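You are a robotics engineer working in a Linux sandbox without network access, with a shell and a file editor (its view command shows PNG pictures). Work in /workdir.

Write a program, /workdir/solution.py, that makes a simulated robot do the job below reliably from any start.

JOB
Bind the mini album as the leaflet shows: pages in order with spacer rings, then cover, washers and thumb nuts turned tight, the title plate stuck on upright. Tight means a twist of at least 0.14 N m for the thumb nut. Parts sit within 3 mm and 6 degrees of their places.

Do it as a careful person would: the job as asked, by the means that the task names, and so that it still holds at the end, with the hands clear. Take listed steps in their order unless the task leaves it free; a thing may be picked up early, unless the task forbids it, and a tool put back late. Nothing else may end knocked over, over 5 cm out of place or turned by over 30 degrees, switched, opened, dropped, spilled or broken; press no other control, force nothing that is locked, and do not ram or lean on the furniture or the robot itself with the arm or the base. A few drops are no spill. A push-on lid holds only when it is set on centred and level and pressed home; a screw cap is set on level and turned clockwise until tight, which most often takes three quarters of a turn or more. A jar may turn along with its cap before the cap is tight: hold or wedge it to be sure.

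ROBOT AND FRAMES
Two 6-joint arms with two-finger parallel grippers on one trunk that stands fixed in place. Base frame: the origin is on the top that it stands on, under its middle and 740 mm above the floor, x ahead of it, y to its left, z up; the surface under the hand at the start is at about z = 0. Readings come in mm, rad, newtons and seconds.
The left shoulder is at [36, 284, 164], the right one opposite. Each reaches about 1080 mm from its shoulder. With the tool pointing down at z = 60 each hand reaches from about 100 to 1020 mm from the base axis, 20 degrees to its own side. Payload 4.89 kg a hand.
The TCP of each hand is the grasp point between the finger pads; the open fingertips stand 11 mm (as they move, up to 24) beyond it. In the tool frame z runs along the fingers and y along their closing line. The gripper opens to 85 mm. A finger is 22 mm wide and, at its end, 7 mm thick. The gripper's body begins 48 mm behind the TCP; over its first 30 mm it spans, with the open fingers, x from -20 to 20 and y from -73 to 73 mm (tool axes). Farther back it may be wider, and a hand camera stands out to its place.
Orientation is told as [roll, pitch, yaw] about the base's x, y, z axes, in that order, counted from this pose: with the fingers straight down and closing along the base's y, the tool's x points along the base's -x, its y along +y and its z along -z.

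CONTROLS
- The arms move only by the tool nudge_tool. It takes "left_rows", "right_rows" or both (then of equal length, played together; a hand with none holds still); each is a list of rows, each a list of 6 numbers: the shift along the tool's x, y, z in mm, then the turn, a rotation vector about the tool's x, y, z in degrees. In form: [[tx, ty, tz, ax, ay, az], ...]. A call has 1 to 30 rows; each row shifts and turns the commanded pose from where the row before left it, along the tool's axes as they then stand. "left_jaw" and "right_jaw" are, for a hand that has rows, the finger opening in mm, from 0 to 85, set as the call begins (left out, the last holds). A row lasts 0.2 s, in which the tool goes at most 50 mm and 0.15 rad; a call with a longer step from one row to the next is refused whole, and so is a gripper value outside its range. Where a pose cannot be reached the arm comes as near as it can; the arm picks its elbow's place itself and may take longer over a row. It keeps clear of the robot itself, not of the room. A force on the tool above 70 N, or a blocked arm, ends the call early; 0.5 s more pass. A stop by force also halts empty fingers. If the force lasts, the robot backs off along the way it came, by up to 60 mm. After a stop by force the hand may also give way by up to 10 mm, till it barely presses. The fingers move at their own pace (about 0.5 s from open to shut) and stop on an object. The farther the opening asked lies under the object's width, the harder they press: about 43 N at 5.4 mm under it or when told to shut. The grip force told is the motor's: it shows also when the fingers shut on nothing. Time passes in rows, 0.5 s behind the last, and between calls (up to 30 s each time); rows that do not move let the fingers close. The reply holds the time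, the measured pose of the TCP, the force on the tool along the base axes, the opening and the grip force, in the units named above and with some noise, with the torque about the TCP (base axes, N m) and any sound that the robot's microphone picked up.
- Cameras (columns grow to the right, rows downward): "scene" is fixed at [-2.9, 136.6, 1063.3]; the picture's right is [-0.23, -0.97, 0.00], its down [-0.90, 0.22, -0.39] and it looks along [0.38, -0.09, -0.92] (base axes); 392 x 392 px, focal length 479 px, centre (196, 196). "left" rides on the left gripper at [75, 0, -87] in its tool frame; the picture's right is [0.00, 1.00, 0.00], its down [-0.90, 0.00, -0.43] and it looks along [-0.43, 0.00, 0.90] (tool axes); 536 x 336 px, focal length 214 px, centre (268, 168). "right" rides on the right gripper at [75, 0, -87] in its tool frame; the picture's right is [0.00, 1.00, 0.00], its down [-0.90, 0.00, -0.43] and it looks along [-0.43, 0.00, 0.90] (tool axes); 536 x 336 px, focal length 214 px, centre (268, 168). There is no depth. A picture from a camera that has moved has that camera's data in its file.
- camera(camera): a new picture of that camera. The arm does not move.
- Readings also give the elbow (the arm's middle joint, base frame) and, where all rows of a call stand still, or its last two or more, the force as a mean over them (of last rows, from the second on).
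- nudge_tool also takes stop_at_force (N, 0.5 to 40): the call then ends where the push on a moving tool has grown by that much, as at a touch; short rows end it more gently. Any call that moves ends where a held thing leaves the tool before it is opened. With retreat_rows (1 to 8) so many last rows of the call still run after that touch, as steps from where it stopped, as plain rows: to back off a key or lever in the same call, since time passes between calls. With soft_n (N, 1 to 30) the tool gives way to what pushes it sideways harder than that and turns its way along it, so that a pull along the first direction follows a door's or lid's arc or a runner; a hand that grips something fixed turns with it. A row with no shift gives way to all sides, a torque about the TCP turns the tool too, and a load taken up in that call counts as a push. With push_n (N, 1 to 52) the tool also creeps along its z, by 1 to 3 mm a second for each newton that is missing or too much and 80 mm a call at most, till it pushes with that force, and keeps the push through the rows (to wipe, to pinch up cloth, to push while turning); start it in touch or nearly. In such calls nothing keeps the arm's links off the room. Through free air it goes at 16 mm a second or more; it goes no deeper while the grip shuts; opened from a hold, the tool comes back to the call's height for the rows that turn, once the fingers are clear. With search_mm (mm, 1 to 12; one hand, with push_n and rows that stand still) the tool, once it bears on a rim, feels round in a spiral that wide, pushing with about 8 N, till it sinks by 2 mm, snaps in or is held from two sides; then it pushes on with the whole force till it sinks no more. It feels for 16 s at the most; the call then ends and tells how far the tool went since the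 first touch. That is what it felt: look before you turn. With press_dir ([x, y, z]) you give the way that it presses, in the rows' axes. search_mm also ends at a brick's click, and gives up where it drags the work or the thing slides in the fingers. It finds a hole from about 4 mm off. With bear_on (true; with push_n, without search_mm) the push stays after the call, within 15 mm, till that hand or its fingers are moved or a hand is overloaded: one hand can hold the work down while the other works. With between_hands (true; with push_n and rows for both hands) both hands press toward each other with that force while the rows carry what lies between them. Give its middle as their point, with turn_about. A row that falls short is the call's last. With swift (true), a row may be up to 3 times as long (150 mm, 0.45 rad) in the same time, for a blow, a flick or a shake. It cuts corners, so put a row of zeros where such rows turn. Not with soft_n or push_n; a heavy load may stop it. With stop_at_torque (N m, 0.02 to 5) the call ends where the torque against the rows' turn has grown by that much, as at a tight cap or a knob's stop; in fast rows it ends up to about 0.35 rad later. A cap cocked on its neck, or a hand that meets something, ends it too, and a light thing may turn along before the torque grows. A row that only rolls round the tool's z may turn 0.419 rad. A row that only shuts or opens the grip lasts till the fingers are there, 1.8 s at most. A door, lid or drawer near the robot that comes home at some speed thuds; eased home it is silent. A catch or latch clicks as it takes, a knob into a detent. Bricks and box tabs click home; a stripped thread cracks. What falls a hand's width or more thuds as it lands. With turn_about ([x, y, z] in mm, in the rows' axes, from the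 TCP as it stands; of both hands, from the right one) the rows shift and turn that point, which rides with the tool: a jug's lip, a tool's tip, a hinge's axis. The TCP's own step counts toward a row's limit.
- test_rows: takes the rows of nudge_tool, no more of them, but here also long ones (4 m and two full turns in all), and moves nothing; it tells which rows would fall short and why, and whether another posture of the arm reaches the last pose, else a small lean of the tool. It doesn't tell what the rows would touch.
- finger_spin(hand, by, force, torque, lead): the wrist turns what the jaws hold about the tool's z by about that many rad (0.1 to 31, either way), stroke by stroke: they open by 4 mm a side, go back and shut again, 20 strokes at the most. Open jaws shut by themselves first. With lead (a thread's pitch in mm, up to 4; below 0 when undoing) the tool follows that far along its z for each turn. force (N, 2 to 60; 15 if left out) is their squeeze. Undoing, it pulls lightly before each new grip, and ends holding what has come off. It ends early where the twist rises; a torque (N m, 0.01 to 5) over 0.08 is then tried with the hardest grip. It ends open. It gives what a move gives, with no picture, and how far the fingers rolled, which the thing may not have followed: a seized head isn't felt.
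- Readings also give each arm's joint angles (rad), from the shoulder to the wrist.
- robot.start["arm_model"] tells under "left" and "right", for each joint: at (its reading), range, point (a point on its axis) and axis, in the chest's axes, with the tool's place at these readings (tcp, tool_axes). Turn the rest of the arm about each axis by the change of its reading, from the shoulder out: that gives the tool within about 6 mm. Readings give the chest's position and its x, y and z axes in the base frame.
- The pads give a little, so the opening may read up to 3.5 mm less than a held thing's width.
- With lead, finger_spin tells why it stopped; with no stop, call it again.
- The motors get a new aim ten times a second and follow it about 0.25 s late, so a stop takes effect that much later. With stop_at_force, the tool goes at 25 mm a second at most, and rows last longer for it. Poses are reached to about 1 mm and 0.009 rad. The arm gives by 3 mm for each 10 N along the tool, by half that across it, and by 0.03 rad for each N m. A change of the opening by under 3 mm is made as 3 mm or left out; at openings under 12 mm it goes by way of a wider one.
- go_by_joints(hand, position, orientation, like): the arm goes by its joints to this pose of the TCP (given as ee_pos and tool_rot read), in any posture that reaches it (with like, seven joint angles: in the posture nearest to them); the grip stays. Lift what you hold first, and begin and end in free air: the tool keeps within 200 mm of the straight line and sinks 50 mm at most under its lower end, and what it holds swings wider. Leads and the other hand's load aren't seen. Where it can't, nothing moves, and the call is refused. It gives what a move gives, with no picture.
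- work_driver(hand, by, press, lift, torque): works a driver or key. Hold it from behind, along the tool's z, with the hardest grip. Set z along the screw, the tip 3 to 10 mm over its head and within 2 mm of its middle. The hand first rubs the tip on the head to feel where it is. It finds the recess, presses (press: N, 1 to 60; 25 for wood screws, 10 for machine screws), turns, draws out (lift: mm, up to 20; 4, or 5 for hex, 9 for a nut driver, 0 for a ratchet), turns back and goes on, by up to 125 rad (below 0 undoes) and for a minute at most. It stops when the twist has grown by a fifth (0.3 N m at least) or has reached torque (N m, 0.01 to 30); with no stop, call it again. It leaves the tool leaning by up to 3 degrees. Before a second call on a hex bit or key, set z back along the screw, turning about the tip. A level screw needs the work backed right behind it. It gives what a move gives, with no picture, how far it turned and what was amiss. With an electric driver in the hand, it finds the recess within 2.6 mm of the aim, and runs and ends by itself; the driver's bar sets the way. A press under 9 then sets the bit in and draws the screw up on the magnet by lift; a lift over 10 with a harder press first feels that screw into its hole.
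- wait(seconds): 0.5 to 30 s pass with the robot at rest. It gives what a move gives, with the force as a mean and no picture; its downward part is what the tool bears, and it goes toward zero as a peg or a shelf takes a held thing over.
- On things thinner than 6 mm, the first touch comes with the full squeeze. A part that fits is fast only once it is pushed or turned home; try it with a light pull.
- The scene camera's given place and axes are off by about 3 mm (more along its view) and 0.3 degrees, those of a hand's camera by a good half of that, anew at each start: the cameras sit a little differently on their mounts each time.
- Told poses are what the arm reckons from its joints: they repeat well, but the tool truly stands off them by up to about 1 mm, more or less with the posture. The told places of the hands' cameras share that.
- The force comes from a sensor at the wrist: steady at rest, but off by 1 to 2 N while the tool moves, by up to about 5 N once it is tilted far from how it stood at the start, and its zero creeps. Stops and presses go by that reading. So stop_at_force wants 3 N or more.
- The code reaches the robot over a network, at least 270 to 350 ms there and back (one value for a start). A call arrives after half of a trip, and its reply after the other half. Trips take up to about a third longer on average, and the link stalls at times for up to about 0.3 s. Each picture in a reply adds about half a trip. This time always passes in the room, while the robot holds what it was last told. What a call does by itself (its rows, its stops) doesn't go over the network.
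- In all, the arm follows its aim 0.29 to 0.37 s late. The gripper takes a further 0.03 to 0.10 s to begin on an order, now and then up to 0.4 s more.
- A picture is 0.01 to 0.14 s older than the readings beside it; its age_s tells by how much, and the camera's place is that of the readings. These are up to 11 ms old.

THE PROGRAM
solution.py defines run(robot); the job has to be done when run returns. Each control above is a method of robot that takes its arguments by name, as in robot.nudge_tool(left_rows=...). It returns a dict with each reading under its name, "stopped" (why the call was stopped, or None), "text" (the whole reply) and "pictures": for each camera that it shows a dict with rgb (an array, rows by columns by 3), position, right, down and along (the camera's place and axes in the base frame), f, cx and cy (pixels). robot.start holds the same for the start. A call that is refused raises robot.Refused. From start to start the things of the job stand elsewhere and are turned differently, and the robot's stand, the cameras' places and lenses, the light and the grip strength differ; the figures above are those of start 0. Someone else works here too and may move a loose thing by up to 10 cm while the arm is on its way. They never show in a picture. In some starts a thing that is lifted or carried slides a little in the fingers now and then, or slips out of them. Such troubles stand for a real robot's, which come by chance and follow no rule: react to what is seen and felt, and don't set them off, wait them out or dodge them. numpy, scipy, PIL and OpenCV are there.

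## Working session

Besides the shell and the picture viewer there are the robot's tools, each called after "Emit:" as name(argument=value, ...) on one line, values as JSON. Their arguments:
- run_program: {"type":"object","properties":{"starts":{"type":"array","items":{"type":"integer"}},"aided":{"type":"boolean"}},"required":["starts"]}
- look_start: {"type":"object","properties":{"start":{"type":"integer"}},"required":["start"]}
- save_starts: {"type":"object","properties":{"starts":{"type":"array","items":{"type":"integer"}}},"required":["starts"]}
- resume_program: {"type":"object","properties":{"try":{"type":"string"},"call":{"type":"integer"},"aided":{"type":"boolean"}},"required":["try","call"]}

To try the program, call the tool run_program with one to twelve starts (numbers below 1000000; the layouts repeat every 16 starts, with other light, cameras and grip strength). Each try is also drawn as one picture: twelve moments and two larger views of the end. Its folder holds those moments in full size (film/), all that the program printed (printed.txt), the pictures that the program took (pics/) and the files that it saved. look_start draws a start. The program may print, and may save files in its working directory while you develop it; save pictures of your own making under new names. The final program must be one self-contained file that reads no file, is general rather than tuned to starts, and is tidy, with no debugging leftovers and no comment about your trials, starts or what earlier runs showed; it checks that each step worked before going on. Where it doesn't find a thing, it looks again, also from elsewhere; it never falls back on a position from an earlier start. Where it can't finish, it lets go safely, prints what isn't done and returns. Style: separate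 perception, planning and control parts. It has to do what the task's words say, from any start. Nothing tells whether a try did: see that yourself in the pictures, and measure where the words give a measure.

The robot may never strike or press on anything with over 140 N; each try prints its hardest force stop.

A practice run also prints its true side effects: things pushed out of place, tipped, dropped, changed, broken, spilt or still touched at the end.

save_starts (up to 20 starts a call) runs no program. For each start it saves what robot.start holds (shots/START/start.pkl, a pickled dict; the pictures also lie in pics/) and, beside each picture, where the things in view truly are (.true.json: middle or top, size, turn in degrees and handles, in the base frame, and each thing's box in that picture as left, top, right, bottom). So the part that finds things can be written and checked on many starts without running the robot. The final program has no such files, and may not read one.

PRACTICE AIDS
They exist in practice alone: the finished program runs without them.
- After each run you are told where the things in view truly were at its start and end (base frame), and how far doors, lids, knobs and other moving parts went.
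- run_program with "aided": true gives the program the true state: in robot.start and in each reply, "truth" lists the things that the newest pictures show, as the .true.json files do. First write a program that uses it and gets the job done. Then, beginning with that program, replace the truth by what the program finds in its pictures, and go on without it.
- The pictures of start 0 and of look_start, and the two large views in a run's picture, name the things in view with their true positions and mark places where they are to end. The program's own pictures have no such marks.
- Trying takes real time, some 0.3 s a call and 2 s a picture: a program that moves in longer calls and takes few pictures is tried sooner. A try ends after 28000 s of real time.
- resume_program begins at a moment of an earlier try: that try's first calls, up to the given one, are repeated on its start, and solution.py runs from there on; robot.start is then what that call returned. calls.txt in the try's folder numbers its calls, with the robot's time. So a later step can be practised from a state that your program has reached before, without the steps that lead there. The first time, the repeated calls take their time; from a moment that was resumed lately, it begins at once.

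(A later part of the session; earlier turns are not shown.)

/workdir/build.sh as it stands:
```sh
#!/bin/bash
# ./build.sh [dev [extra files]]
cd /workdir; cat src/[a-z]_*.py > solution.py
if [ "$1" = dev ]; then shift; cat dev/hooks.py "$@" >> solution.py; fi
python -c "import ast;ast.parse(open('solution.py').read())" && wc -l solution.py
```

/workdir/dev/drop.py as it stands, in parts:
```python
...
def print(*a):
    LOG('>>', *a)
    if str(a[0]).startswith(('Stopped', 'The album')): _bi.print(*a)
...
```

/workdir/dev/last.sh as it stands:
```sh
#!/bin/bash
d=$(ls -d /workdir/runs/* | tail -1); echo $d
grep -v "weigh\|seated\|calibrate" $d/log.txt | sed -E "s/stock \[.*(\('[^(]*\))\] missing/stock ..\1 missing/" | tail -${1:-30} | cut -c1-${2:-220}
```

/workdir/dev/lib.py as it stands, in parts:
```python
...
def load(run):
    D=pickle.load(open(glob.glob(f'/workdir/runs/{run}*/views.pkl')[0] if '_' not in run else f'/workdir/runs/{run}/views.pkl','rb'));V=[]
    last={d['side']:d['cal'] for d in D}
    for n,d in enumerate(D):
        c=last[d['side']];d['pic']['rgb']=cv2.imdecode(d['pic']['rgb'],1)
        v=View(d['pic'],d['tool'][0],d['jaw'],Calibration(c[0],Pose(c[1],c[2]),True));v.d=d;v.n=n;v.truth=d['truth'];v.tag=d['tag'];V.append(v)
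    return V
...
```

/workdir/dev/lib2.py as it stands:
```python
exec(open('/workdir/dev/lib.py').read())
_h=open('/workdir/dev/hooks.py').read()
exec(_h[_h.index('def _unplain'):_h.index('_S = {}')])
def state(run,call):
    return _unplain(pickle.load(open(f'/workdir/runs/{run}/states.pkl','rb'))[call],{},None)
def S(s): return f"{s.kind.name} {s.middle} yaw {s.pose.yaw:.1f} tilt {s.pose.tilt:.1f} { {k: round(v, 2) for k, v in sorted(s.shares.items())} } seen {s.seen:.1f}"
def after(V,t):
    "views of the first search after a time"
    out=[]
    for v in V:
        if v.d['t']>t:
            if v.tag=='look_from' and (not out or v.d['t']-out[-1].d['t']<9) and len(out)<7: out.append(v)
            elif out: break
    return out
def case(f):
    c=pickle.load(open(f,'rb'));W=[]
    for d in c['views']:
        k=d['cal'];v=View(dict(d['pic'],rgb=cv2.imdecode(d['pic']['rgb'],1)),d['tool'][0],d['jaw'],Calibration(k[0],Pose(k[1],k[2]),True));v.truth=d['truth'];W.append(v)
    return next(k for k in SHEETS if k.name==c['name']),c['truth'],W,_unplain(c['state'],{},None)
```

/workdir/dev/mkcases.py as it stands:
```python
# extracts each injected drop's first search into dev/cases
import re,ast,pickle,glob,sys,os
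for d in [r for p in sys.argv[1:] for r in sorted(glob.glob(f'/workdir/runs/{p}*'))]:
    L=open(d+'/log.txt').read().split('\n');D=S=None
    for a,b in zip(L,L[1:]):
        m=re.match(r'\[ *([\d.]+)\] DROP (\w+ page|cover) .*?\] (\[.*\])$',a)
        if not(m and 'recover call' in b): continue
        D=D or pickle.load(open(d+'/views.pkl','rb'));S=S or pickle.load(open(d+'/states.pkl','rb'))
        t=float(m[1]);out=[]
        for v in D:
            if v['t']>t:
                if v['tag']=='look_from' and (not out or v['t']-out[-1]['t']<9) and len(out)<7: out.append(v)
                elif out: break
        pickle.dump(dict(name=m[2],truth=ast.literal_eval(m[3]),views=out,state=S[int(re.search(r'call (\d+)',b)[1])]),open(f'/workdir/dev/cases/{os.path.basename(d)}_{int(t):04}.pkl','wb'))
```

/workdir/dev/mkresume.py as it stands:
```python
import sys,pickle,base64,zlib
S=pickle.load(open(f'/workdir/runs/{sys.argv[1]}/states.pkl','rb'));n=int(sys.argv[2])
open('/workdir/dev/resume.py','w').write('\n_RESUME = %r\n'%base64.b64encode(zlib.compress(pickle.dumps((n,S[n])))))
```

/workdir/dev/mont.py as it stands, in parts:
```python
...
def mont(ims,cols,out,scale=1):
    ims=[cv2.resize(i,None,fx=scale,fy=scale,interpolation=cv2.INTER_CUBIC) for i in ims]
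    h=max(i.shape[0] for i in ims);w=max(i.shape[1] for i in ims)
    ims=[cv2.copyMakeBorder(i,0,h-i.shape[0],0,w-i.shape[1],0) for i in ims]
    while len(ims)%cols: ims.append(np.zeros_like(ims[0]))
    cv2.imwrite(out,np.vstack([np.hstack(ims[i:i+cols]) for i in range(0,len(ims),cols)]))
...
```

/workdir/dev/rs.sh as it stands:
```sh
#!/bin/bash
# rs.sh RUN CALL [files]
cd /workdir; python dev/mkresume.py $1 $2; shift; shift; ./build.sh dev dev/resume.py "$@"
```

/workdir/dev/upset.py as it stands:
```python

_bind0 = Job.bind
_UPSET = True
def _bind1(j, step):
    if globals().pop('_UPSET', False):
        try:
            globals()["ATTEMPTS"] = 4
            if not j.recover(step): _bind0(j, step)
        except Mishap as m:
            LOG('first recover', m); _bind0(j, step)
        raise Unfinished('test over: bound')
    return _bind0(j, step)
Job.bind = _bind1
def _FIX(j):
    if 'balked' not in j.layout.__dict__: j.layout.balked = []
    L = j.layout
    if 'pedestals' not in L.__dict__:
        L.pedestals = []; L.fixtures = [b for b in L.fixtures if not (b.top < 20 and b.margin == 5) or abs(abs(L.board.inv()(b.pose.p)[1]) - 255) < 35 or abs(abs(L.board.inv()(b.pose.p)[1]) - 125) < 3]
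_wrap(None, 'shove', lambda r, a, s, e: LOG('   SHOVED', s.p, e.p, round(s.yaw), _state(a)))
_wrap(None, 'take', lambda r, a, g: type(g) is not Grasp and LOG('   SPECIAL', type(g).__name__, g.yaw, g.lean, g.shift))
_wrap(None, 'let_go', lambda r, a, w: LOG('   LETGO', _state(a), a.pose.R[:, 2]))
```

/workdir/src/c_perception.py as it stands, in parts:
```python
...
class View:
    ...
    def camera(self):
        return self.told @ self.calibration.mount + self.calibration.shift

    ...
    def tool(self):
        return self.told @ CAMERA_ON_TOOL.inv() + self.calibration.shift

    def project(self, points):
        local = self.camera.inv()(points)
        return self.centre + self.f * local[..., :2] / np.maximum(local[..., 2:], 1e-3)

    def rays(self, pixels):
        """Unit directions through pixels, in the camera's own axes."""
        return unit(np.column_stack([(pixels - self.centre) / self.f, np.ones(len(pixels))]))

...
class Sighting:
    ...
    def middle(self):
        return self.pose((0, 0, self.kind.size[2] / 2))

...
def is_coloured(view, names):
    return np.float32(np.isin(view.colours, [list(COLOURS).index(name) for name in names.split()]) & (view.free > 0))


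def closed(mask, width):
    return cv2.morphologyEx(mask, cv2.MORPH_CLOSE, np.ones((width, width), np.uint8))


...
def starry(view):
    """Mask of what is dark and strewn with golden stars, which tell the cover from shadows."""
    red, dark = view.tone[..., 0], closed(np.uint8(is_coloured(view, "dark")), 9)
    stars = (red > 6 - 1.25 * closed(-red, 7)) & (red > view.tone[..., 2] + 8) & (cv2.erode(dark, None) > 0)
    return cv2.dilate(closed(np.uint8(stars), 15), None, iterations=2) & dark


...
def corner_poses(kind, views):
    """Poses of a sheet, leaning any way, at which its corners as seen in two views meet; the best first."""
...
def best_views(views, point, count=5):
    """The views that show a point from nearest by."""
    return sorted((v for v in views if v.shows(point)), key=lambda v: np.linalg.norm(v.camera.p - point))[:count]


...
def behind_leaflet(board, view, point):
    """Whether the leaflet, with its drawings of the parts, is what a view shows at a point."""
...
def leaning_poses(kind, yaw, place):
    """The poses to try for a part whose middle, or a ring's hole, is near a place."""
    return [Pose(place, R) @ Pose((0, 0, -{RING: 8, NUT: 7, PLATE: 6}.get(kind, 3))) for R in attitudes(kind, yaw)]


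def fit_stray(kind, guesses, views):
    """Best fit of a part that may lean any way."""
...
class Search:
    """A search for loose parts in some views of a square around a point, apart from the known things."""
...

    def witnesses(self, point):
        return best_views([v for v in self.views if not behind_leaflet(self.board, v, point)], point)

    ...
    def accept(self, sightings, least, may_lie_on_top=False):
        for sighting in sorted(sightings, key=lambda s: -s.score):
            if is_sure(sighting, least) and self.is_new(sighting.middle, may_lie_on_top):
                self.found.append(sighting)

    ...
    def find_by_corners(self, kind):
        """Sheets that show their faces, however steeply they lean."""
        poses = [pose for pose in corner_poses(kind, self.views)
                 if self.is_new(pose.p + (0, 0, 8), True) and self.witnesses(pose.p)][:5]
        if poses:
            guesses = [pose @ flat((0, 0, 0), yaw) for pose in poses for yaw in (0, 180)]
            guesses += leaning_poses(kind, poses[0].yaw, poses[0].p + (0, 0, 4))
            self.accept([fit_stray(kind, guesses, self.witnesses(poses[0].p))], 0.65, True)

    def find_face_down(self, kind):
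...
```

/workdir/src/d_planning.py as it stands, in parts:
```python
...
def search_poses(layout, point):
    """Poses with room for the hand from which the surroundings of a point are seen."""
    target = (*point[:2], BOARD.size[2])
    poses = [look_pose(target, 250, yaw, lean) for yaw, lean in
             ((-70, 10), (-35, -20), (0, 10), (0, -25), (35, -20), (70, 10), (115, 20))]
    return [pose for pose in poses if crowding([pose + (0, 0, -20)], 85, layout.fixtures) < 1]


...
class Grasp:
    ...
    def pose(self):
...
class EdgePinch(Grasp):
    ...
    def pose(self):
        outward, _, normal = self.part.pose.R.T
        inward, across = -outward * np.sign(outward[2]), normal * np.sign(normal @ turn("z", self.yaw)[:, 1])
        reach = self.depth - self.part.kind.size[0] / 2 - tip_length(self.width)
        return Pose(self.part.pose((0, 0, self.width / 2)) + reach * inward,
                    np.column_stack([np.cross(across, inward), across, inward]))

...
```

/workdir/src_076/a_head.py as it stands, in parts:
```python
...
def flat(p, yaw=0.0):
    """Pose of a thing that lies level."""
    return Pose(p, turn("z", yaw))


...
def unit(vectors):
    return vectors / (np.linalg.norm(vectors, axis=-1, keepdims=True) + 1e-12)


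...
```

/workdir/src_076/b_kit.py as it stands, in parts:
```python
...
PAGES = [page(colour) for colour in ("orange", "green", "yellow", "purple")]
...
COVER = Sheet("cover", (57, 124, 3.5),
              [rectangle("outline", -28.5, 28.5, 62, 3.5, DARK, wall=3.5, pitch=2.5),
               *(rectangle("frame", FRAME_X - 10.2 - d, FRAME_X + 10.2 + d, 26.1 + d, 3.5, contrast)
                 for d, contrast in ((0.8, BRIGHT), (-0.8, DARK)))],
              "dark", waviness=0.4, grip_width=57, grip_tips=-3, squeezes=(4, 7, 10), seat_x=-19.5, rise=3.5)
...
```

View /workdir/view/show.png

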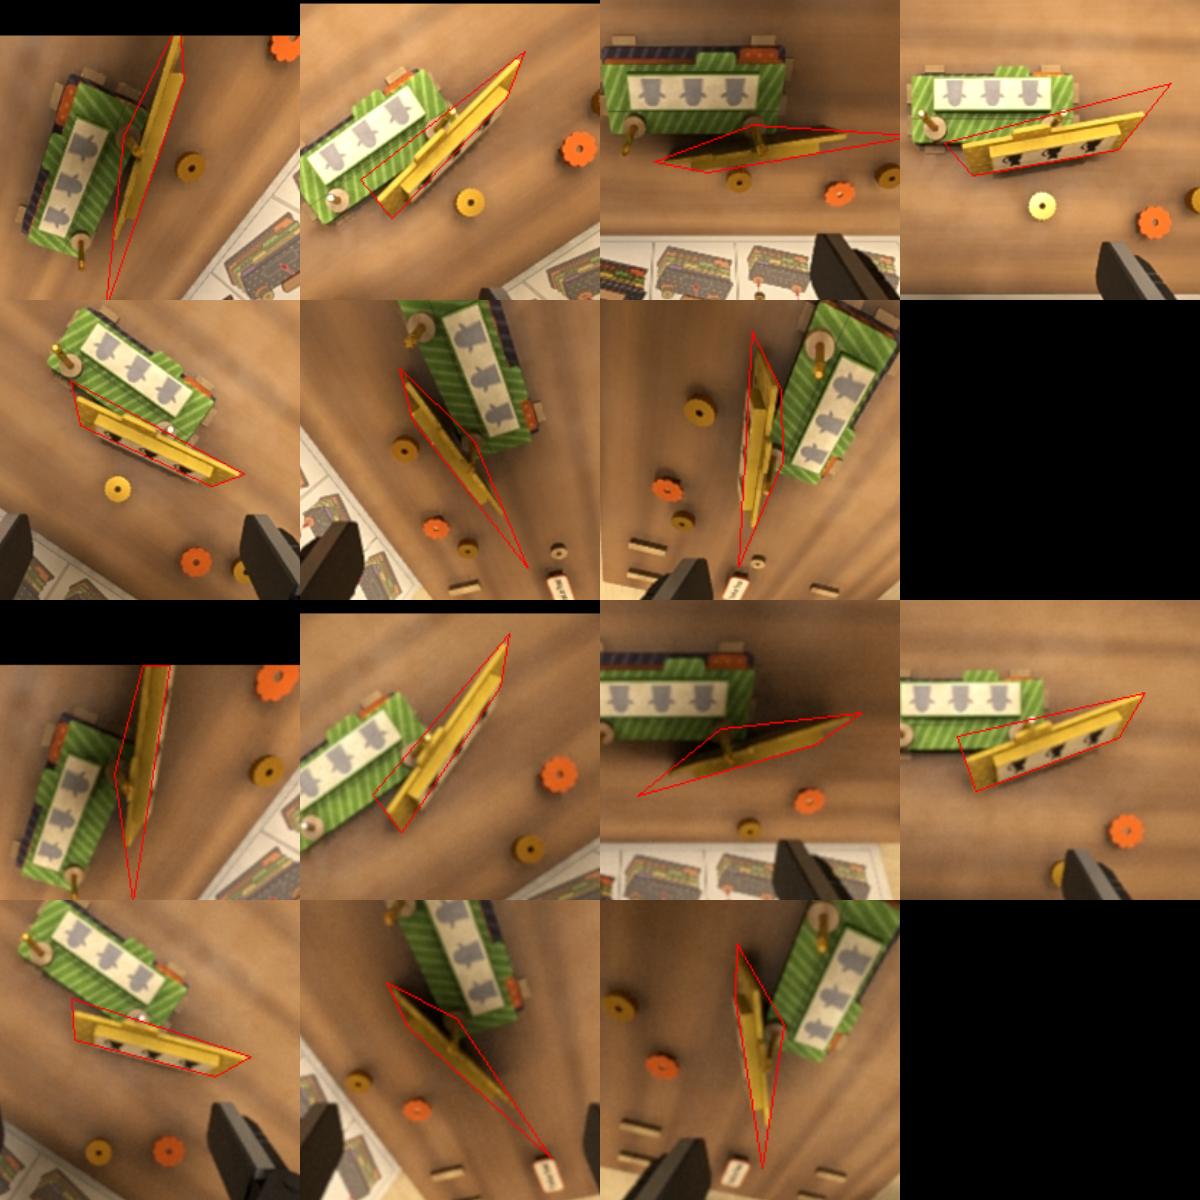

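```bash
cd /workdir && export OMP_NUM_THREADS=1; grep "stopped" runs/084_start1088/full.txt | grep -v "as muc\|held thing" | cut -c1-260; grep -n "force" runs/084_start1088/calls.txt | grep -v "stop_at" | head -5
```

```text
113 159.7 nudge_ l 3 {'left_jaw': 4.0} [323.5, 94.4, 45.5] [-0.003, 0.0, 1.43] [-2.3, -1.6, 4.0] 4.0 0.3 ['stopped in row 2 (left hand): the force on the tool passed its limit a']
```

```bash
cd /workdir && export OMP_NUM_THREADS=1; cat > dev/t31.py <<'EOF'
exec(open('/workdir/dev/lib2.py').read())
cv2.setNumThreads(1)
_q=quadrangles
def q2(view,kind):
    mask = starry(view) if kind is COVER else closed(np.uint8(is_coloured(view, kind.colour)), 3)
    mask=cv2.morphologyEx(mask,cv2.MORPH_OPEN,np.ones((5,5),np.uint8))
    hulls = map(cv2.convexHull, cv2.findContours(mask, cv2.RETR_EXTERNAL, cv2.CHAIN_APPROX_SIMPLE)[0])
    return [(view.camera.p, view.rays(cv2.approxPolyN(hull, 4).reshape(4, 2)) @ view.camera.R.T)
            for hull in hulls if len(hull) > 4 and cv2.contourArea(hull) > 500]
R=[]
for f in sorted(glob.glob('/workdir/dev/cases/*')):
    kind,T,W,j=case(f)
    if not T or T[0][2]>100: continue
    row=[]
    for q in (_q,q2,lambda v,k:_q(v,k)+q2(v,k)):
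        quadrangles=q
        P=corner_poses(kind,W)[:5]
        row.append(min([np.linalg.norm(p.p-T[0][0])+abs(p.tilt-T[0][2])/3 for p in P],default=99))
    R.append(row)
    if max(row)>9: print(f[-13:-4],kind.name[:3],T[0][2],np.round(row))
print(len(R),(np.array(R)<9).sum(0))
EOF
python dev/t31.py
```

```text
1021_0998 yel 56 [99 99 99]
1022_0759 yel 21 [ 9. 99.  9.]
1022_0832 yel 20 [15. 17. 16.]
1022_1194 pur 45 [ 6. 99.  6.]
1060_0611 yel 19 [12.  9.  9.]
1064_0693 yel 53 [ 8. 10.  8.]
1068_0675 yel 46 [12.  8.  8.]
1068_0813 yel 45 [ 7. 99.  7.]
1069_0997 pur 41 [8. 9. 8.]
1069_1196 pur 38 [8. 8. 9.]
1069_1281 pur 37 [ 9. 11. 10.]
1073_0778 gre 43 [ 6. 99.  6.]
1073_1006 yel 27 [13. 10. 10.]
1073_1149 yel 16 [99 99 99]
1074_1298 yel 20 [ 9. 99.  9.]
1074_1437 yel 31 [10. 10. 10.]
1075_0837 yel 0 [99.  7.  5.]
1075_2491 cov 31 [14.  6. 10.]
1076_0577 yel 19 [13. 99. 13.]
1076_0909 pur 24 [ 7. 99.  7.]
1076_1238 cov 33 [10.  9.  9.]
1077_0655 gre 62 [9. 9. 9.]
1078_1535 pur 35 [ 8. 10.  8.]
1078_1950 cov 60 [18. 99. 18.]
1079_0117 ora 0 [9. 5. 6.]
1079_1362 pur 25 [ 7. 11.  7.]
1079_1718 cov 48 [99 99 99]
1089_1069 yel 35 [10.  8.  7.]
1089_1355 pur 23 [ 5. 99.  5.]
1090_0108 ora 55 [ 9.  9. 10.]
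1090_1439 yel 20 [11.  8.  8.]
1090_1512 yel 72 [99. 12. 12.]
1091_0926 yel 26 [10.  9.  9.]
1091_1002 yel 67 [99. 99. 10.]
1092_1080 yel 33 [ 8.  9. 11.]
1092_1155 yel 5 [99. 99. 16.]
1093_1231 yel 23 [ 7. 11.  7.]
1093_1307 yel 20 [99. 99. 10.]
1093_1392 yel 32 [11.  9. 11.]
163 [140 136 142]
```

```bash
cd /workdir && export OMP_NUM_THREADS=1; python - <<'EOF'
import sys; sys.path.insert(0,'dev'); from ed import *
sub(V,'''    hulls = map(cv2.convexHull, cv2.findContours(mask, cv2.RETR_EXTERNAL, cv2.CHAIN_APPROX_SIMPLE)[0])
''','''    without_posts = cv2.morphologyEx(mask, cv2.MORPH_OPEN, np.ones((5, 5), np.uint8))
    hulls = [cv2.convexHull(contour) for patches in (mask, without_posts)
             for contour in cv2.findContours(patches, cv2.RETR_EXTERNAL, cv2.CHAIN_APPROX_SIMPLE)[0]]
''')
sub(V,'''            self.accept([fit_stray(kind, guesses, self.witnesses(poses[0].p))], 0.65, True)
''','''            facing = sorted(self.witnesses(poses[0].p, 9), key=lambda v: unit(poses[0].p - v.camera.p) @ poses[0].R[:, 2])
            self.accept([fit_stray(kind, guesses, facing[:4])], 0.65, True)
''')
sub(V,'''    def witnesses(self, point):
        return best_views([v for v in self.views if not behind_leaflet(self.board, v, point)], point)''','''    def witnesses(self, point, count=5):
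        return best_views([v for v in self.views if not behind_leaflet(self.board, v, point)], point, count)''')
sub(P,'((-70, 10), (-35, -20), (0, 10), (0, -25), (35, -20), (70, 10), (115, 20))]','((-145, 5), (-70, 10), (-35, -20), (0, 10), (0, -25), (35, -20), (70, 10), (115, 20), (155, 5))]')
EOF
sed -i 's/len(out)<7/len(out)<9/' dev/mkcases.py dev/lib2.py
cat > dev/t32.py <<'EOF'
exec(open('/workdir/dev/lib2.py').read())
cv2.setNumThreads(1);n=0
for f in sorted(glob.glob('/workdir/dev/cases/*'))[int(sys.argv[1])::2]:
    kind,T,W,j=case(f);L=j.layout
    if not T or T[0][2]>100 or T[0][2]<30: continue
    s=Search(W,L.board,j.album.p,200,L.bound+L.loose);t0=time.time();s.find_by_corners(kind);n+=1
    ok=s.found and np.linalg.norm(s.found[0].middle-T[0][0])<5 and abs(s.found[0].pose.tilt-T[0][2])<6
    if not ok: print('BAD' if s.found else '-- ',f[-13:-4],kind.name[:3],[(list(map(int,x[0])),x[2]) for x in T],' '.join(f"{p.middle.round()} t{p.pose.tilt:.0f} s{p.score:.2f}" for p in s.found),f'{time.time()-t0:.1f}s',flush=True)
print(n)
EOF
python dev/t32.py 0 & python dev/t32.py 1; wait
```

```text
--  1021_0998 yel [([398, 43, 61], 56)]  0.2s
--  1079_1718 cov [([334, 53, 30], 48)]  0.4s
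--  1091_1002 yel [([352, 99, 36], 67)]  3.0s
--  1090_1512 yel [([357, 126, 36], 72)]  3.0s
29
32
```

```bash
cd /workdir && grep "recover call" runs/084_start1091/log.txt | tail -1; grep "recover call" runs/084_start1090/log.txt | tail -1; grep "recover call" runs/078_start1079/log.txt | tail -1; dev/rs.sh 084_start1091 $(grep "recover call" runs/084_start1091/log.txt | tail -1 | grep -o "call [0-9]*" | cut -c6-) dev/upset.py
```

```text
[1002.8] == recover call 619 yellow page at 34 mm
[1512.8] == recover call 941 yellow page at 34 mm
[1718.4] == recover call 1055 cover at 55 mm
2250 solution.py
```

Emit:
resume_program(try="084_start1091", call=619, aided=true)

```text
start 1091: the program ran to its end; ended at 1338 s after 200 calls; force stops 0; side effects: none; picture: runs/085_start1091/film.png
truly, at the start (base frame, mm): album page middle [320.0, -220.0, 21.0], turned -90.0 degrees; spacer ring middle [93.0, -49.0, 4.0], turned -85.0 degrees; spacer ring middle [267.0, -189.0, 12.0], turned -94.0 degrees; album page middle [215.0, 290.0, 21.0], turned -90.0 degrees; spacer ring middle [112.0, 153.0, 4.0], turned -44.0 degrees; spacer ring middle [288.0, -107.0, 12.0], turned 1.0 degrees; album page middle [420.0, 290.0, 21.0], turned -90.0 degrees; spacer ring middle [167.0, -4.0, 12.0], turned 115.0 degrees; spacer ring middle [88.0, 112.0, 4.0], turned -123.0 degrees; album page middle [215.0, -220.0, 21.0], turned -90.0 degrees; spacer ring middle [224.0, -9.0, 12.0], turned -177.0 degrees; spacer ring middle [308.0, 206.0, 12.0], turned -14.0 degrees; album front cover middle [421.0, -220.0, 18.0], turned -90.0 degrees; title plate middle [320.0, 290.0, 19.0], turned -90.0 degrees; flower washer middle [410.0, 160.0, 18.0], turned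 -90.0 degrees; flower washer middle [410.0, -90.0, 18.0], turned -90.0 degrees
truly, at the end (base frame, mm): album page middle [320.0, 35.0, 17.0], turned -90.0 degrees; spacer ring middle [93.0, -49.0, 4.0], turned -85.0 degrees; spacer ring middle [267.0, -189.0, 12.0], turned -94.0 degrees; album page middle [319.0, 35.0, 28.0], turned -90.0 degrees; spacer ring middle [112.0, 153.0, 4.0], turned -44.0 degrees; album page middle [352.0, 99.0, 35.0], turned -69.0 degrees; spacer ring middle [339.0, -7.0, 30.0], turned 117.0 degrees; spacer ring middle [88.0, 112.0, 4.0], turned -123.0 degrees; album page middle [215.0, -220.0, 21.0], turned -90.0 degrees; spacer ring middle [339.0, 77.0, 30.0], turned -13.0 degrees; album front cover middle [421.0, -220.0, 18.0], turned -90.0 degrees; title plate middle [320.0, 290.0, 19.0], turned -90.0 degrees; flower washer middle [410.0, 160.0, 18.0], turned -90.0 degrees; flower washer middle [410.0, -90.0, 18.0], turned -90.0 degrees; thumb nut middle [443.0, 114.0, 14.0], turned 16.0 degrees; thumb nut middle [148.0, -112.0, 14.0], turned 99.0 degrees
Stopped: no loose yellow page is to be seen
Not done: yellow page at 34 mm; spacer ring on the left post at 36 mm; spacer ring on the right post at 36 mm; purple page at 44 mm; spacer ring on the left post at 47 mm; spacer ring on the right post at 47 mm; cover at 55 mm; washer on the left post at 59 mm; washer on the right post at 59 mm; thumb nut on the left post at 62 mm; thumb nut on the right post at 62 mm; title plate at 59 mm
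```

```bash
cd /workdir && dev/last.sh 60 200 | grep "stock\|SHOV\|SPEC\|>>\|again" | grep -v "Not done"; dev/rs.sh 084_start1090 941 dev/upset.py
```

```text
[1049.4] stock ..('ring', 111, 154, 4, 0.72, 0) missing ['yellow page']
[1173.4] stock ..('ring', 111, 154, 4, 0.72, 0) missing ['yellow page']
[1252.1] stock ..('ring', 111, 154, 4, 0.72, 0) missing ['yellow page']
[1323.5] stock ..('ring', 111, 154, 4, 0.72, 0) missing ['yellow page']
[1323.5] >> Stopped: no loose yellow page is to be seen
2250 solution.py
```

Emit:
resume_program(try="084_start1090", call=941, aided=true)

```text
start 1090: the program ran to its end; ended at 1831 s after 200 calls; force stops 0; side effects: none; picture: runs/086_start1090/film.png
truly, at the start (base frame, mm): album page middle [320.0, -170.0, 21.0], turned -90.0 degrees; spacer ring middle [208.0, -84.0, 12.0], turned 87.0 degrees; spacer ring middle [217.0, 39.0, 12.0], turned -77.0 degrees; album page middle [215.0, 340.0, 21.0], turned -90.0 degrees; spacer ring middle [142.0, 93.0, 12.0], turned 106.0 degrees; spacer ring middle [150.0, -204.0, 12.0], turned -109.0 degrees; album page middle [420.0, 340.0, 21.0], turned -90.0 degrees; spacer ring middle [360.0, -8.0, 12.0], turned 126.0 degrees; spacer ring middle [56.0, 158.0, 4.0], turned 90.0 degrees; album page middle [215.0, -170.0, 21.0], turned -90.0 degrees; spacer ring middle [309.0, 286.0, 12.0], turned -108.0 degrees; spacer ring middle [215.0, 170.0, 12.0], turned -32.0 degrees; album front cover middle [421.0, -170.0, 18.0], turned -90.0 degrees; title plate middle [320.0, 340.0, 19.0], turned -90.0 degrees; flower washer middle [410.0, 210.0, 18.0], turned -90.0 degrees; flower washer middle [410.0, -40.0, 18.0], turned -90.0 degrees
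truly, at the end (base frame, mm): album page middle [320.0, 85.0, 17.0], turned -90.0 degrees; spacer ring middle [208.0, -84.0, 12.0], turned 87.0 degrees; album page middle [320.0, 85.0, 28.0], turned -90.0 degrees; spacer ring middle [340.0, 43.0, 30.0], turned 108.0 degrees; spacer ring middle [150.0, -204.0, 12.0], turned -109.0 degrees; album page middle [358.0, 125.0, 36.0], turned -80.0 degrees; spacer ring middle [56.0, 158.0, 4.0], turned 90.0 degrees; album page middle [215.0, -170.0, 21.0], turned -90.0 degrees; spacer ring middle [309.0, 286.0, 12.0], turned -108.0 degrees; spacer ring middle [340.0, 127.0, 30.0], turned -31.0 degrees; album front cover middle [421.0, -170.0, 18.0], turned -90.0 degrees; title plate middle [320.0, 340.0, 19.0], turned -90.0 degrees; flower washer middle [410.0, 210.0, 18.0], turned -90.0 degrees; flower washer middle [410.0, -40.0, 18.0], turned -90.0 degrees; thumb nut middle [393.0, 248.0, 14.0], turned -95.0 degrees; thumb nut middle [397.0, 123.0, 14.0], turned -84.0 degrees
Stopped: no loose yellow page is to be seen
Not done: yellow page at 34 mm; spacer ring on the left post at 36 mm; spacer ring on the right post at 36 mm; purple page at 44 mm; spacer ring on the left post at 47 mm; spacer ring on the right post at 47 mm; cover at 55 mm; washer on the left post at 59 mm; washer on the right post at 59 mm; thumb nut on the left post at 62 mm; thumb nut on the right post at 62 mm; title plate at 59 mm
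```

```bash
cd /workdir && dev/last.sh 60 200 | grep "stock\|SHOV\|SPEC\|>>\|again" | grep -v "Not done"
```

```text
[1559.0] stock ..('ring', 56, 157, 4, 0.8, 0) missing ['yellow page']
[1681.0] stock ..('ring', 56, 157, 4, 0.8, 0) missing ['yellow page']
[1755.0] stock ..('ring', 56, 157, 4, 0.8, 0) missing ['yellow page']
[1819.8] stock ..('ring', 56, 157, 4, 0.8, 0) missing ['yellow page']
[1819.8] >> Stopped: no loose yellow page is to be seen
```

```bash
cd /workdir && export OMP_NUM_THREADS=1; cat > dev/t33.py <<'EOF'
exec(open('/workdir/dev/lib2.py').read())
run,t,x,y,z=sys.argv[1],*map(float,sys.argv[2:6]);p=np.array([x,y,z]);kind=PAGES[2]
V=load(run);W=after(V,t);print(len(W),[round(v.tool.yaw) for v in W]);ims=[]
for v in W:
    im=np.ascontiguousarray(v.rgb[...,::-1])
    for e,r in quadrangles(v,kind): cv2.polylines(im,[np.int32(v.project(e+100*r))],True,(0,0,255),1)
    c=v.project(p);s=90*v.f/np.linalg.norm(v.camera.p-p);k=120/s
    ims.append(cv2.warpAffine(im,np.array([[k,0,120-k*c[0]],[0,k,120-k*c[1]]]),(240,240)))
mont(ims,5,'/workdir/view/show.png',1.0)
P=corner_poses(kind,W)[:5];print([(q.p,round(q.tilt),round(q.yaw)) for q in P])
facing=sorted(W,key=lambda v:unit(P[0].p-v.camera.p)@P[0].R[:,2])[:4]
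print(S(fit_stray(kind,leaning_poses(kind,float(sys.argv[6]),p),facing)))
print(S(fit_stray(kind,[q@flat((0,0,0),y) for q in P for y in (0,180)],facing)))
EOF
python dev/t33.py 086_start1090 0 357 126 36 10;python dev/t33.py 085_start1091 0 352 99 36 20
```

```text
8 [-145, -70, -35, 0, 0, 35, 70, 115]
[(array([346.54, 125.89,  30.04]), 52, -175), (array([347.28, 126.19,  30.11]), 51, -173), (array([347.69, 123.36,  44.85]), 64, -173)]
yellow page [357.52 125.98  33.78] yaw 9.9 tilt 72.3 {'hole': 0.21, 'outline': 0.59, 'photo': 0.67} seen 3.9
yellow page [353.29 125.18  46.3 ] yaw -170.1 tilt 69.9 {'hole': 0.4, 'outline': 0.37, 'photo': 0.67} seen 3.9
8 [-145, -70, -35, 0, 0, 35, 70, 115]
[(array([345.34,  98.83,  36.31]), 65, -162)]
yellow page [352.89 100.3   33.96] yaw 20.3 tilt 67.9 {'hole': 0.08, 'outline': 0.67, 'photo': 0.67} seen 4.0
yellow page [352.7  100.39  34.62] yaw 20.3 tilt 67.5 {'hole': 0.09, 'outline': 0.69, 'photo': 0.59} seen 4.0
```

View /workdir/view/show.png

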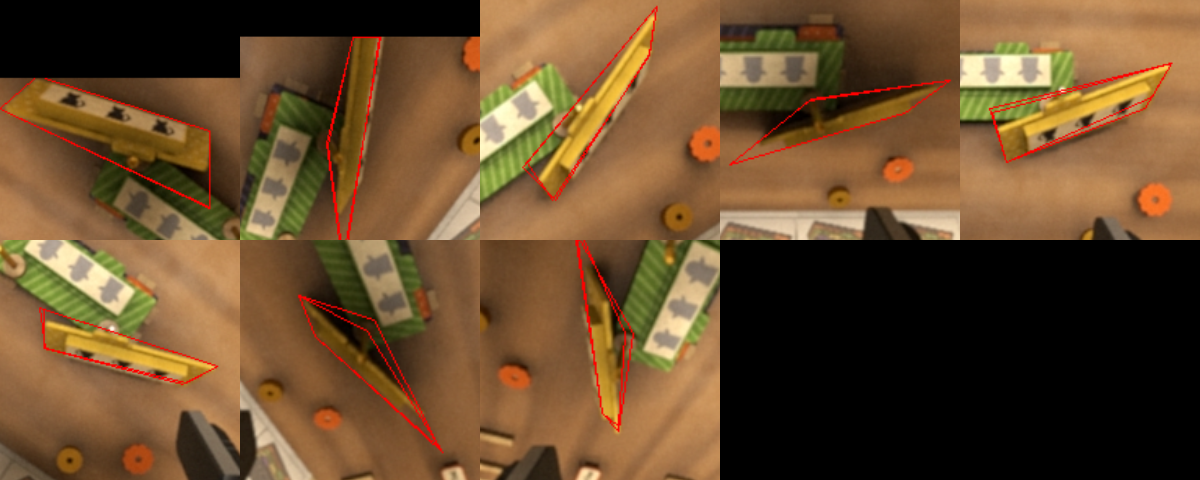

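```bash
cd /workdir && ls && wc -l src/*.py && cat build.sh && cat src/a_head.py src/b_kit.py
```

```text
build.sh
dev
pics
runs
shots
solution.py
src
src_039
src_057
src_067
src_076
start0
view
   130 src/a_head.py
   161 src/b_kit.py
   636 src/c_perception.py
   464 src/d_planning.py
   276 src/e_control.py
   432 src/f_job.py
  2099 total
#!/bin/bash
# ./build.sh [dev [extra files]]
cd /workdir; cat src/[a-z]_*.py > solution.py
if [ "$1" = dev ]; then shift; cat dev/hooks.py "$@" >> solution.py; fi
python -c "import ast;ast.parse(open('solution.py').read())" && wc -l solution.py
"""Bind the mini album: pages and spacer rings, cover, washers, thumb nuts, title plate.

Lengths are in mm and angles in degrees unless a name says otherwise.  A part's frame has its
origin in the middle of its underside, z up and x toward the bound edge.
"""
import contextlib
import functools
import itertools
import math
import operator
from dataclasses import dataclass, field

import cv2
import numpy as np
from scipy.optimize import least_squares
from scipy.spatial.transform import Rotation

first = operator.itemgetter(0)


# ======================================================================================
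# Geometry
# ======================================================================================

class Pose:
    """A rigid placement: position p and rotation matrix R."""

    def __init__(self, p=(0, 0, 0), R=None):
        self.p = np.array(p, float)
        self.R = np.eye(3) if R is None else R

    def __matmul__(self, other):
        return Pose(self.p + self.R @ other.p, self.R @ other.R)

    def __add__(self, shift):
        return Pose(self.p + shift, self.R)

    def __call__(self, points):
        return np.asarray(points, float) @ self.R.T + self.p

    def inv(self):
        return Pose(-self.R.T @ self.p, self.R.T)

    def at_height(self, z):
        return Pose((self.p[0], self.p[1], z), self.R)

    @property
    def yaw(self):
        """Heading of the y axis, which is the closing line for a tool."""
        return math.degrees(math.atan2(-self.R[0, 1], self.R[1, 1]))

    @property
    def tilt(self):
        return math.degrees(math.acos(np.clip(self.R[2, 2], -1, 1)))


def turn(axis, degrees):
    return Rotation.from_euler(axis, degrees, degrees=True).as_matrix()


def spin(vector):
    return Rotation.from_rotvec(vector).as_matrix()


def spin_vector(R):
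    return Rotation.from_matrix(R).as_rotvec()


def flat(p, yaw=0.0):
    """Pose of a thing that lies level."""
    return Pose(p, turn("z", yaw))


def wrap(degrees, period=360.0):
    return (degrees + period / 2) % period - period / 2


def unit(vectors):
    return vectors / (np.linalg.norm(vectors, axis=-1, keepdims=True) + 1e-12)


def apart(a, b):
    """Distance between two points as seen from above."""
    return math.hypot(a[0] - b[0], a[1] - b[1])


# ======================================================================================
# The arm and the hand
# ======================================================================================

FINGERS_DOWN = np.diag([-1.0, 1.0, -1.0])
CAMERA_ON_TOOL = Pose((75, 0, -87), turn("y", -25.5) @ turn("z", 90))
PALM_ROW = 296                                  # the palm fills the picture below this row
CLEAR_GAZE = np.array([-0.14, 0.0, 0.99])       # middle of the view that the fingers leave free
ARM_BASE = np.array([60.0, 420.0, 164.0])       # of the left arm; the right one is its mirror image
UPPER_ARM, FOREARM, HAND_LENGTH = 425.0, 392.0, 242.0


def tool(p, yaw=0.0, lean=0.0, roll=0.0):
    """Tool pose with the fingers down; a positive lean swings the tips away from the camera."""
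    return Pose(p, turn("z", yaw) @ turn("y", -lean) @ turn("x", roll) @ FINGERS_DOWN)


def arm_joints(side, pose):
    """Middles of both halves of an arm's elbow and of its three wrist joints for a tool pose."""
    mirror = np.array([1, 1 if side == "left" else -1, 1])
    hand = pose((0, 0, -HAND_LENGTH)) * mirror - ARM_BASE
    heading = math.atan2(hand[1], hand[0]) + math.asin(min(1.0, 134 / math.hypot(*hand[:2])))
    outward, aside, up = turn("z", math.degrees(heading)).T
    link = np.cross(pose.R[:, 2] * mirror, aside)
    knuckle = hand - 100 * link / np.linalg.norm(link)
    wrist = knuckle + 127 * aside
    span = math.hypot(wrist @ outward, wrist @ up)
    bend = math.acos(np.clip((UPPER_ARM ** 2 + span ** 2 - FOREARM ** 2) / (2 * UPPER_ARM * span), -1, 1))
    rise = math.atan2(wrist @ up, wrist @ outward) + bend
    elbow = UPPER_ARM * (math.cos(rise) * outward + math.sin(rise) * up)
    return (np.array([elbow - 138 * aside, elbow, wrist, knuckle, hand]) + ARM_BASE) * mirror


def tip_length(jaw):
    """How far the fingertips stand beyond the TCP at an opening."""
    return float(np.interp(jaw, [0, 16, 24, 40, 57, 70, 85], [24.1, 24.5, 24.1, 22.6, 19.8, 16.3, 11]))


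def finger_sections(jaw):
    """Cross sections of one finger from tip to palm: (z, half width in x, inner y, outer y)."""
    tip, face = tip_length(jaw), jaw / 2
    return [(tip, 11, face, face + 7.5), (tip - 16, 11, face, face + 8), (tip - 20, 11, face, face + 15),
            (tip - 38, 12, face, face + 25), (tip - 48, 19, face * 0.9, face + 33),
            (-80, 20, 8, max(face + 33, 68))]


# ======================================================================================
# The kit: shapes of the parts, and the order that the leaflet shows
# ======================================================================================

BRIGHT, DARK, EITHER = 1, -1, 0     # how the inside of an edge compares with its outside
EDGE = np.dtype([("point", float, 3), ("normal", float, 3), ("tangent", float, 3),
                 ("contrast", float), ("wall", float), ("group", "U8")])


def level_edges(group, points, normals, z, contrast, wall=0):
    """Samples of level edges, with outward normals and the height of the wall below them."""
    return np.array([((x, y, z), (nx, ny, 0), (-ny, nx, 0), contrast, wall, group)
                     for (x, y), (nx, ny) in zip(points, normals)], EDGE)


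def circle(group, radius, z, contrast, count, middle=(0, 0)):
    angles = (np.arange(count) + 0.5) * 2 * np.pi / count
    normals = np.column_stack([np.cos(angles), np.sin(angles)])
    return level_edges(group, np.add(middle, radius * normals), normals, z, contrast)


def rectangle(group, x0, x1, half_y, z, contrast, wall=0, corner=4, pitch=2.0, near_side=True):
    xs = np.linspace(x0 + corner, x1 - corner, int((x1 - x0) / pitch))
    ys = np.linspace(corner - half_y, half_y - corner, int(half_y / pitch))
    samples = [((x, s * half_y), (0, s)) for x in xs for s in (-1, 1)] + [((x1, y), (1, 0)) for y in ys]
    if near_side:
        samples += [((x0, y), (-1, 0)) for y in ys]
    return level_edges(group, *zip(*samples), z, contrast, wall)


@dataclass(eq=False)
class Kind:
    """A kind of part: how it looks, how it is taken and where it sits in the album."""
    name: str
    size: tuple                 # extent along x, along y, height
    edges: list
    colour: str = ""
    count: int = 1
    is_round: bool = False
    waviness: float = 0.0       # how far its edges may seem to stray from the samples
    grip_x: float = 0.0         # where the fingers take it, and how wide it is there
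    grip_width: float = 0.0
    grip_tips: float = 0.0      # height of the fingertips over its underside
    squeezes: tuple = (20,)     # how far under its width the jaw is set, stage by stage till the grip is firm
    firm_grip: float = 16.0
    seat_x: float = 0.0         # its origin's distance ahead of the posts when it is bound
    rise: float = 0.0           # how much it adds to the stack
    boxes: tuple = ()           # its bulk where that isn't its full size: (x of the middle, extent along x, y, z)
    collar: float = 0.0         # height of a narrower foot

    def tilt(self, pose):
        """How far it is from lying the right way up; a disc without a collar may lie on either face."""
        return min(pose.tilt, 180 - pose.tilt) if self.is_round and not self.collar else pose.tilt

    def edges_seen_from(self, eye):
        """Edge samples for an eye given in the part's frame."""
        edges = np.concatenate(self.edges)
        edges["point"][:, 2] -= edges["wall"] * (((eye - edges["point"]) * edges["normal"]).sum(1) > 0)
        return edges


class Cylinder(Kind):
    """A ring or a nut, which may lie on either face, lean, or stand on its rim."""

    def edges_seen_from(self, eye):
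        edges, height = np.concatenate(self.edges), self.size[2]
        toward = unit(eye - (0, 0, height / 2))
        rim = edges[edges["group"] == "rim"]
        if abs(toward[2]) < 0.3:
            edges = rim[abs(rim["normal"] @ toward) > 0.5]
        if abs(toward[2]) < 0.8:
            foot = rim[rim["normal"] @ toward > 0.3]
            foot["point"][:, 2] = self.collar
            side = unit(np.cross((0, 0, 1), toward))
            flanks = np.array([(s * side * self.size[0] / 2 + (0, 0, z), s * side, (0, 0, 1), EITHER, 0, "rim")
                               for s in (-1, 1) for z in np.linspace(self.collar, height, 6)[1:-1]], EDGE)
            edges = np.concatenate([edges, foot[::2], flanks])
        if toward[2] < 0:
            edges["point"][:, 2] = height + self.collar * (edges["group"] == "rim") - edges["point"][:, 2]
        return edges


class Sheet(Kind):
    """A page or the cover, whose plain back shows just its outline and its holes."""

    def edges_seen_from(self, eye):
        if eye[2] > 0:
            return super().edges_seen_from(eye)
        edges = np.concatenate(self.edges)
        outline = edges[edges["group"] == "outline"]
        outline["point"][:, 2], outline["contrast"] = 0, EITHER
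        return np.concatenate([outline, *(circle("hole", HOLE_RADIUS, 0, DARK, 12, (-self.seat_x, y)) for y in (-POST_Y, POST_Y))])


POST_Y = 42.0
HOLE_RADIUS = 2.65


def page(colour):
    edges = [rectangle("photo", -17.0, 5.0, 41.6, 11, BRIGHT, corner=2),
             rectangle("outline", -22, 27.1, 60, 3, EITHER, wall=3, pitch=2.5, near_side=False),
             *(circle("hole", HOLE_RADIUS, 3, DARK, 12, (19, y)) for y in (-POST_Y, POST_Y))]
    return Sheet(colour + " page", (56, 120, 11), edges, colour, boxes=((0, 56, 120, 3), (-6, 24, 86, 11)),
                 grip_x=-6.0, grip_width=24, grip_tips=4.8, seat_x=-19.0, rise=2.9)


def disc(shape, name, width, height, rim, **more):
    edges = [circle("rim", rim, height, EITHER, 32), circle("hole", HOLE_RADIUS, height, DARK, 12)]
    return shape(name, (width, width, height), edges, is_round=True, grip_width=width, rise=height, **more)


PAGES = [page(colour) for colour in ("orange", "green", "yellow", "purple")]
RING = disc(Cylinder, "spacer ring", 16, 8, 8.05, count=8, grip_tips=2.0)
NUT = disc(Cylinder, "thumb nut", 20, 12, 10.25, count=2, grip_tips=3.0, colour="yellow orange", collar=3.0)
WASHER = disc(Kind, "washer", 24, 3, 11.8, count=2, grip_tips=-2.0, colour="orange", waviness=0.7)
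FRAME_X = -8.5
COVER = Sheet("cover", (57, 124, 3.5),
              [rectangle("outline", -28.5, 28.5, 62, 3.5, DARK, wall=3.5, pitch=2.5),
               *(rectangle("frame", FRAME_X - 10.2 - d, FRAME_X + 10.2 + d, 26.1 + d, 3.5, contrast)
                 for d, contrast in ((0.8, BRIGHT), (-0.8, DARK)))],
              "dark", waviness=0.4, grip_width=57, grip_tips=-3, squeezes=(4, 7, 10), seat_x=-19.5, rise=3.5)
PLATE = Kind("title plate", (22, 54, 6), [rectangle("label", -9.6, 9.6, 25.5, 6, BRIGHT, pitch=1.5)],
             "cream", waviness=0.3, grip_width=22, grip_tips=1.5, squeezes=(0.8, 1.0, 1.2, 1.4), firm_grip=0.9,
             seat_x=COVER.seat_x + FRAME_X, rise=6)
TITLE_SIZE = (9, 42)
BACK = Kind("back cover", (57, 124, 3.7), [rectangle("outline", -28.5, 28.5, 62, 3.7, DARK, wall=2, pitch=1.5)],
            "dark", seat_x=-19.5, rise=3.7)
BOARD = Kind("board", (330, 660, 8), [rectangle("outline", -165, 165, 330, 8, DARK, wall=6, corner=15, pitch=8)])
SHEETS = PAGES + [COVER]
LOOSE_KINDS = SHEETS + [PLATE, WASHER, NUT, RING]

BACK_ON_BOARD = Pose((15.5, 0, 8))
JIG_STOPS = [(32, 46, 3, 8), (12.3, 65, 8, 3)]      # around the back cover, in mirrored fours: middle and half size
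PEDESTAL = 8.0                      # height of the blocks that the flat parts are laid out on
LEAFLET_FOOT, LEAFLET_HALF_WIDTH = 165.0, 210.0     # in the board's frame
LEAFLET_RUN, LEAFLET_HEIGHT = 138.0, 265.0
WALL_X, WALL_Y = 375.0, -645.0      # the pinboard on the back wall, and the side wall
SHAFT_TOP, STUD_TOP = 63.0, 72.0    # heights over the table of a post's shoulder and of its threaded end
THREAD_START = 67.2                 # height at which a nut that is set on comes to rest in the thread


@dataclass(eq=False)
class Step:
    """A part, and its seat in the album's frame, whose origin is on the table midway between the posts."""
    kind: Kind
    seat: Pose

    def __str__(self):
        side = {1: " on the left post", -1: " on the right post", 0: ""}[int(np.sign(self.seat.p[1]))]
        return f"{self.kind.name}{side} at {self.seat.p[2]:.0f} mm"


def leaflet_steps():
    """The back cover, which is there already, and all that goes on it, in the leaflet's order."""
    steps, level = [], BOARD.size[2]
    for kind in (BACK, *(layer for sheet in PAGES for layer in (sheet, RING)), COVER, WASHER, NUT):
        steps += [Step(kind, Pose((kind.seat_x, y, level))) for y in ((POST_Y, -POST_Y) if kind.is_round else (0,))]
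        level += kind.rise
    return steps + [Step(PLATE, Pose((PLATE.seat_x, 0, level - NUT.rise - WASHER.rise)))]
```

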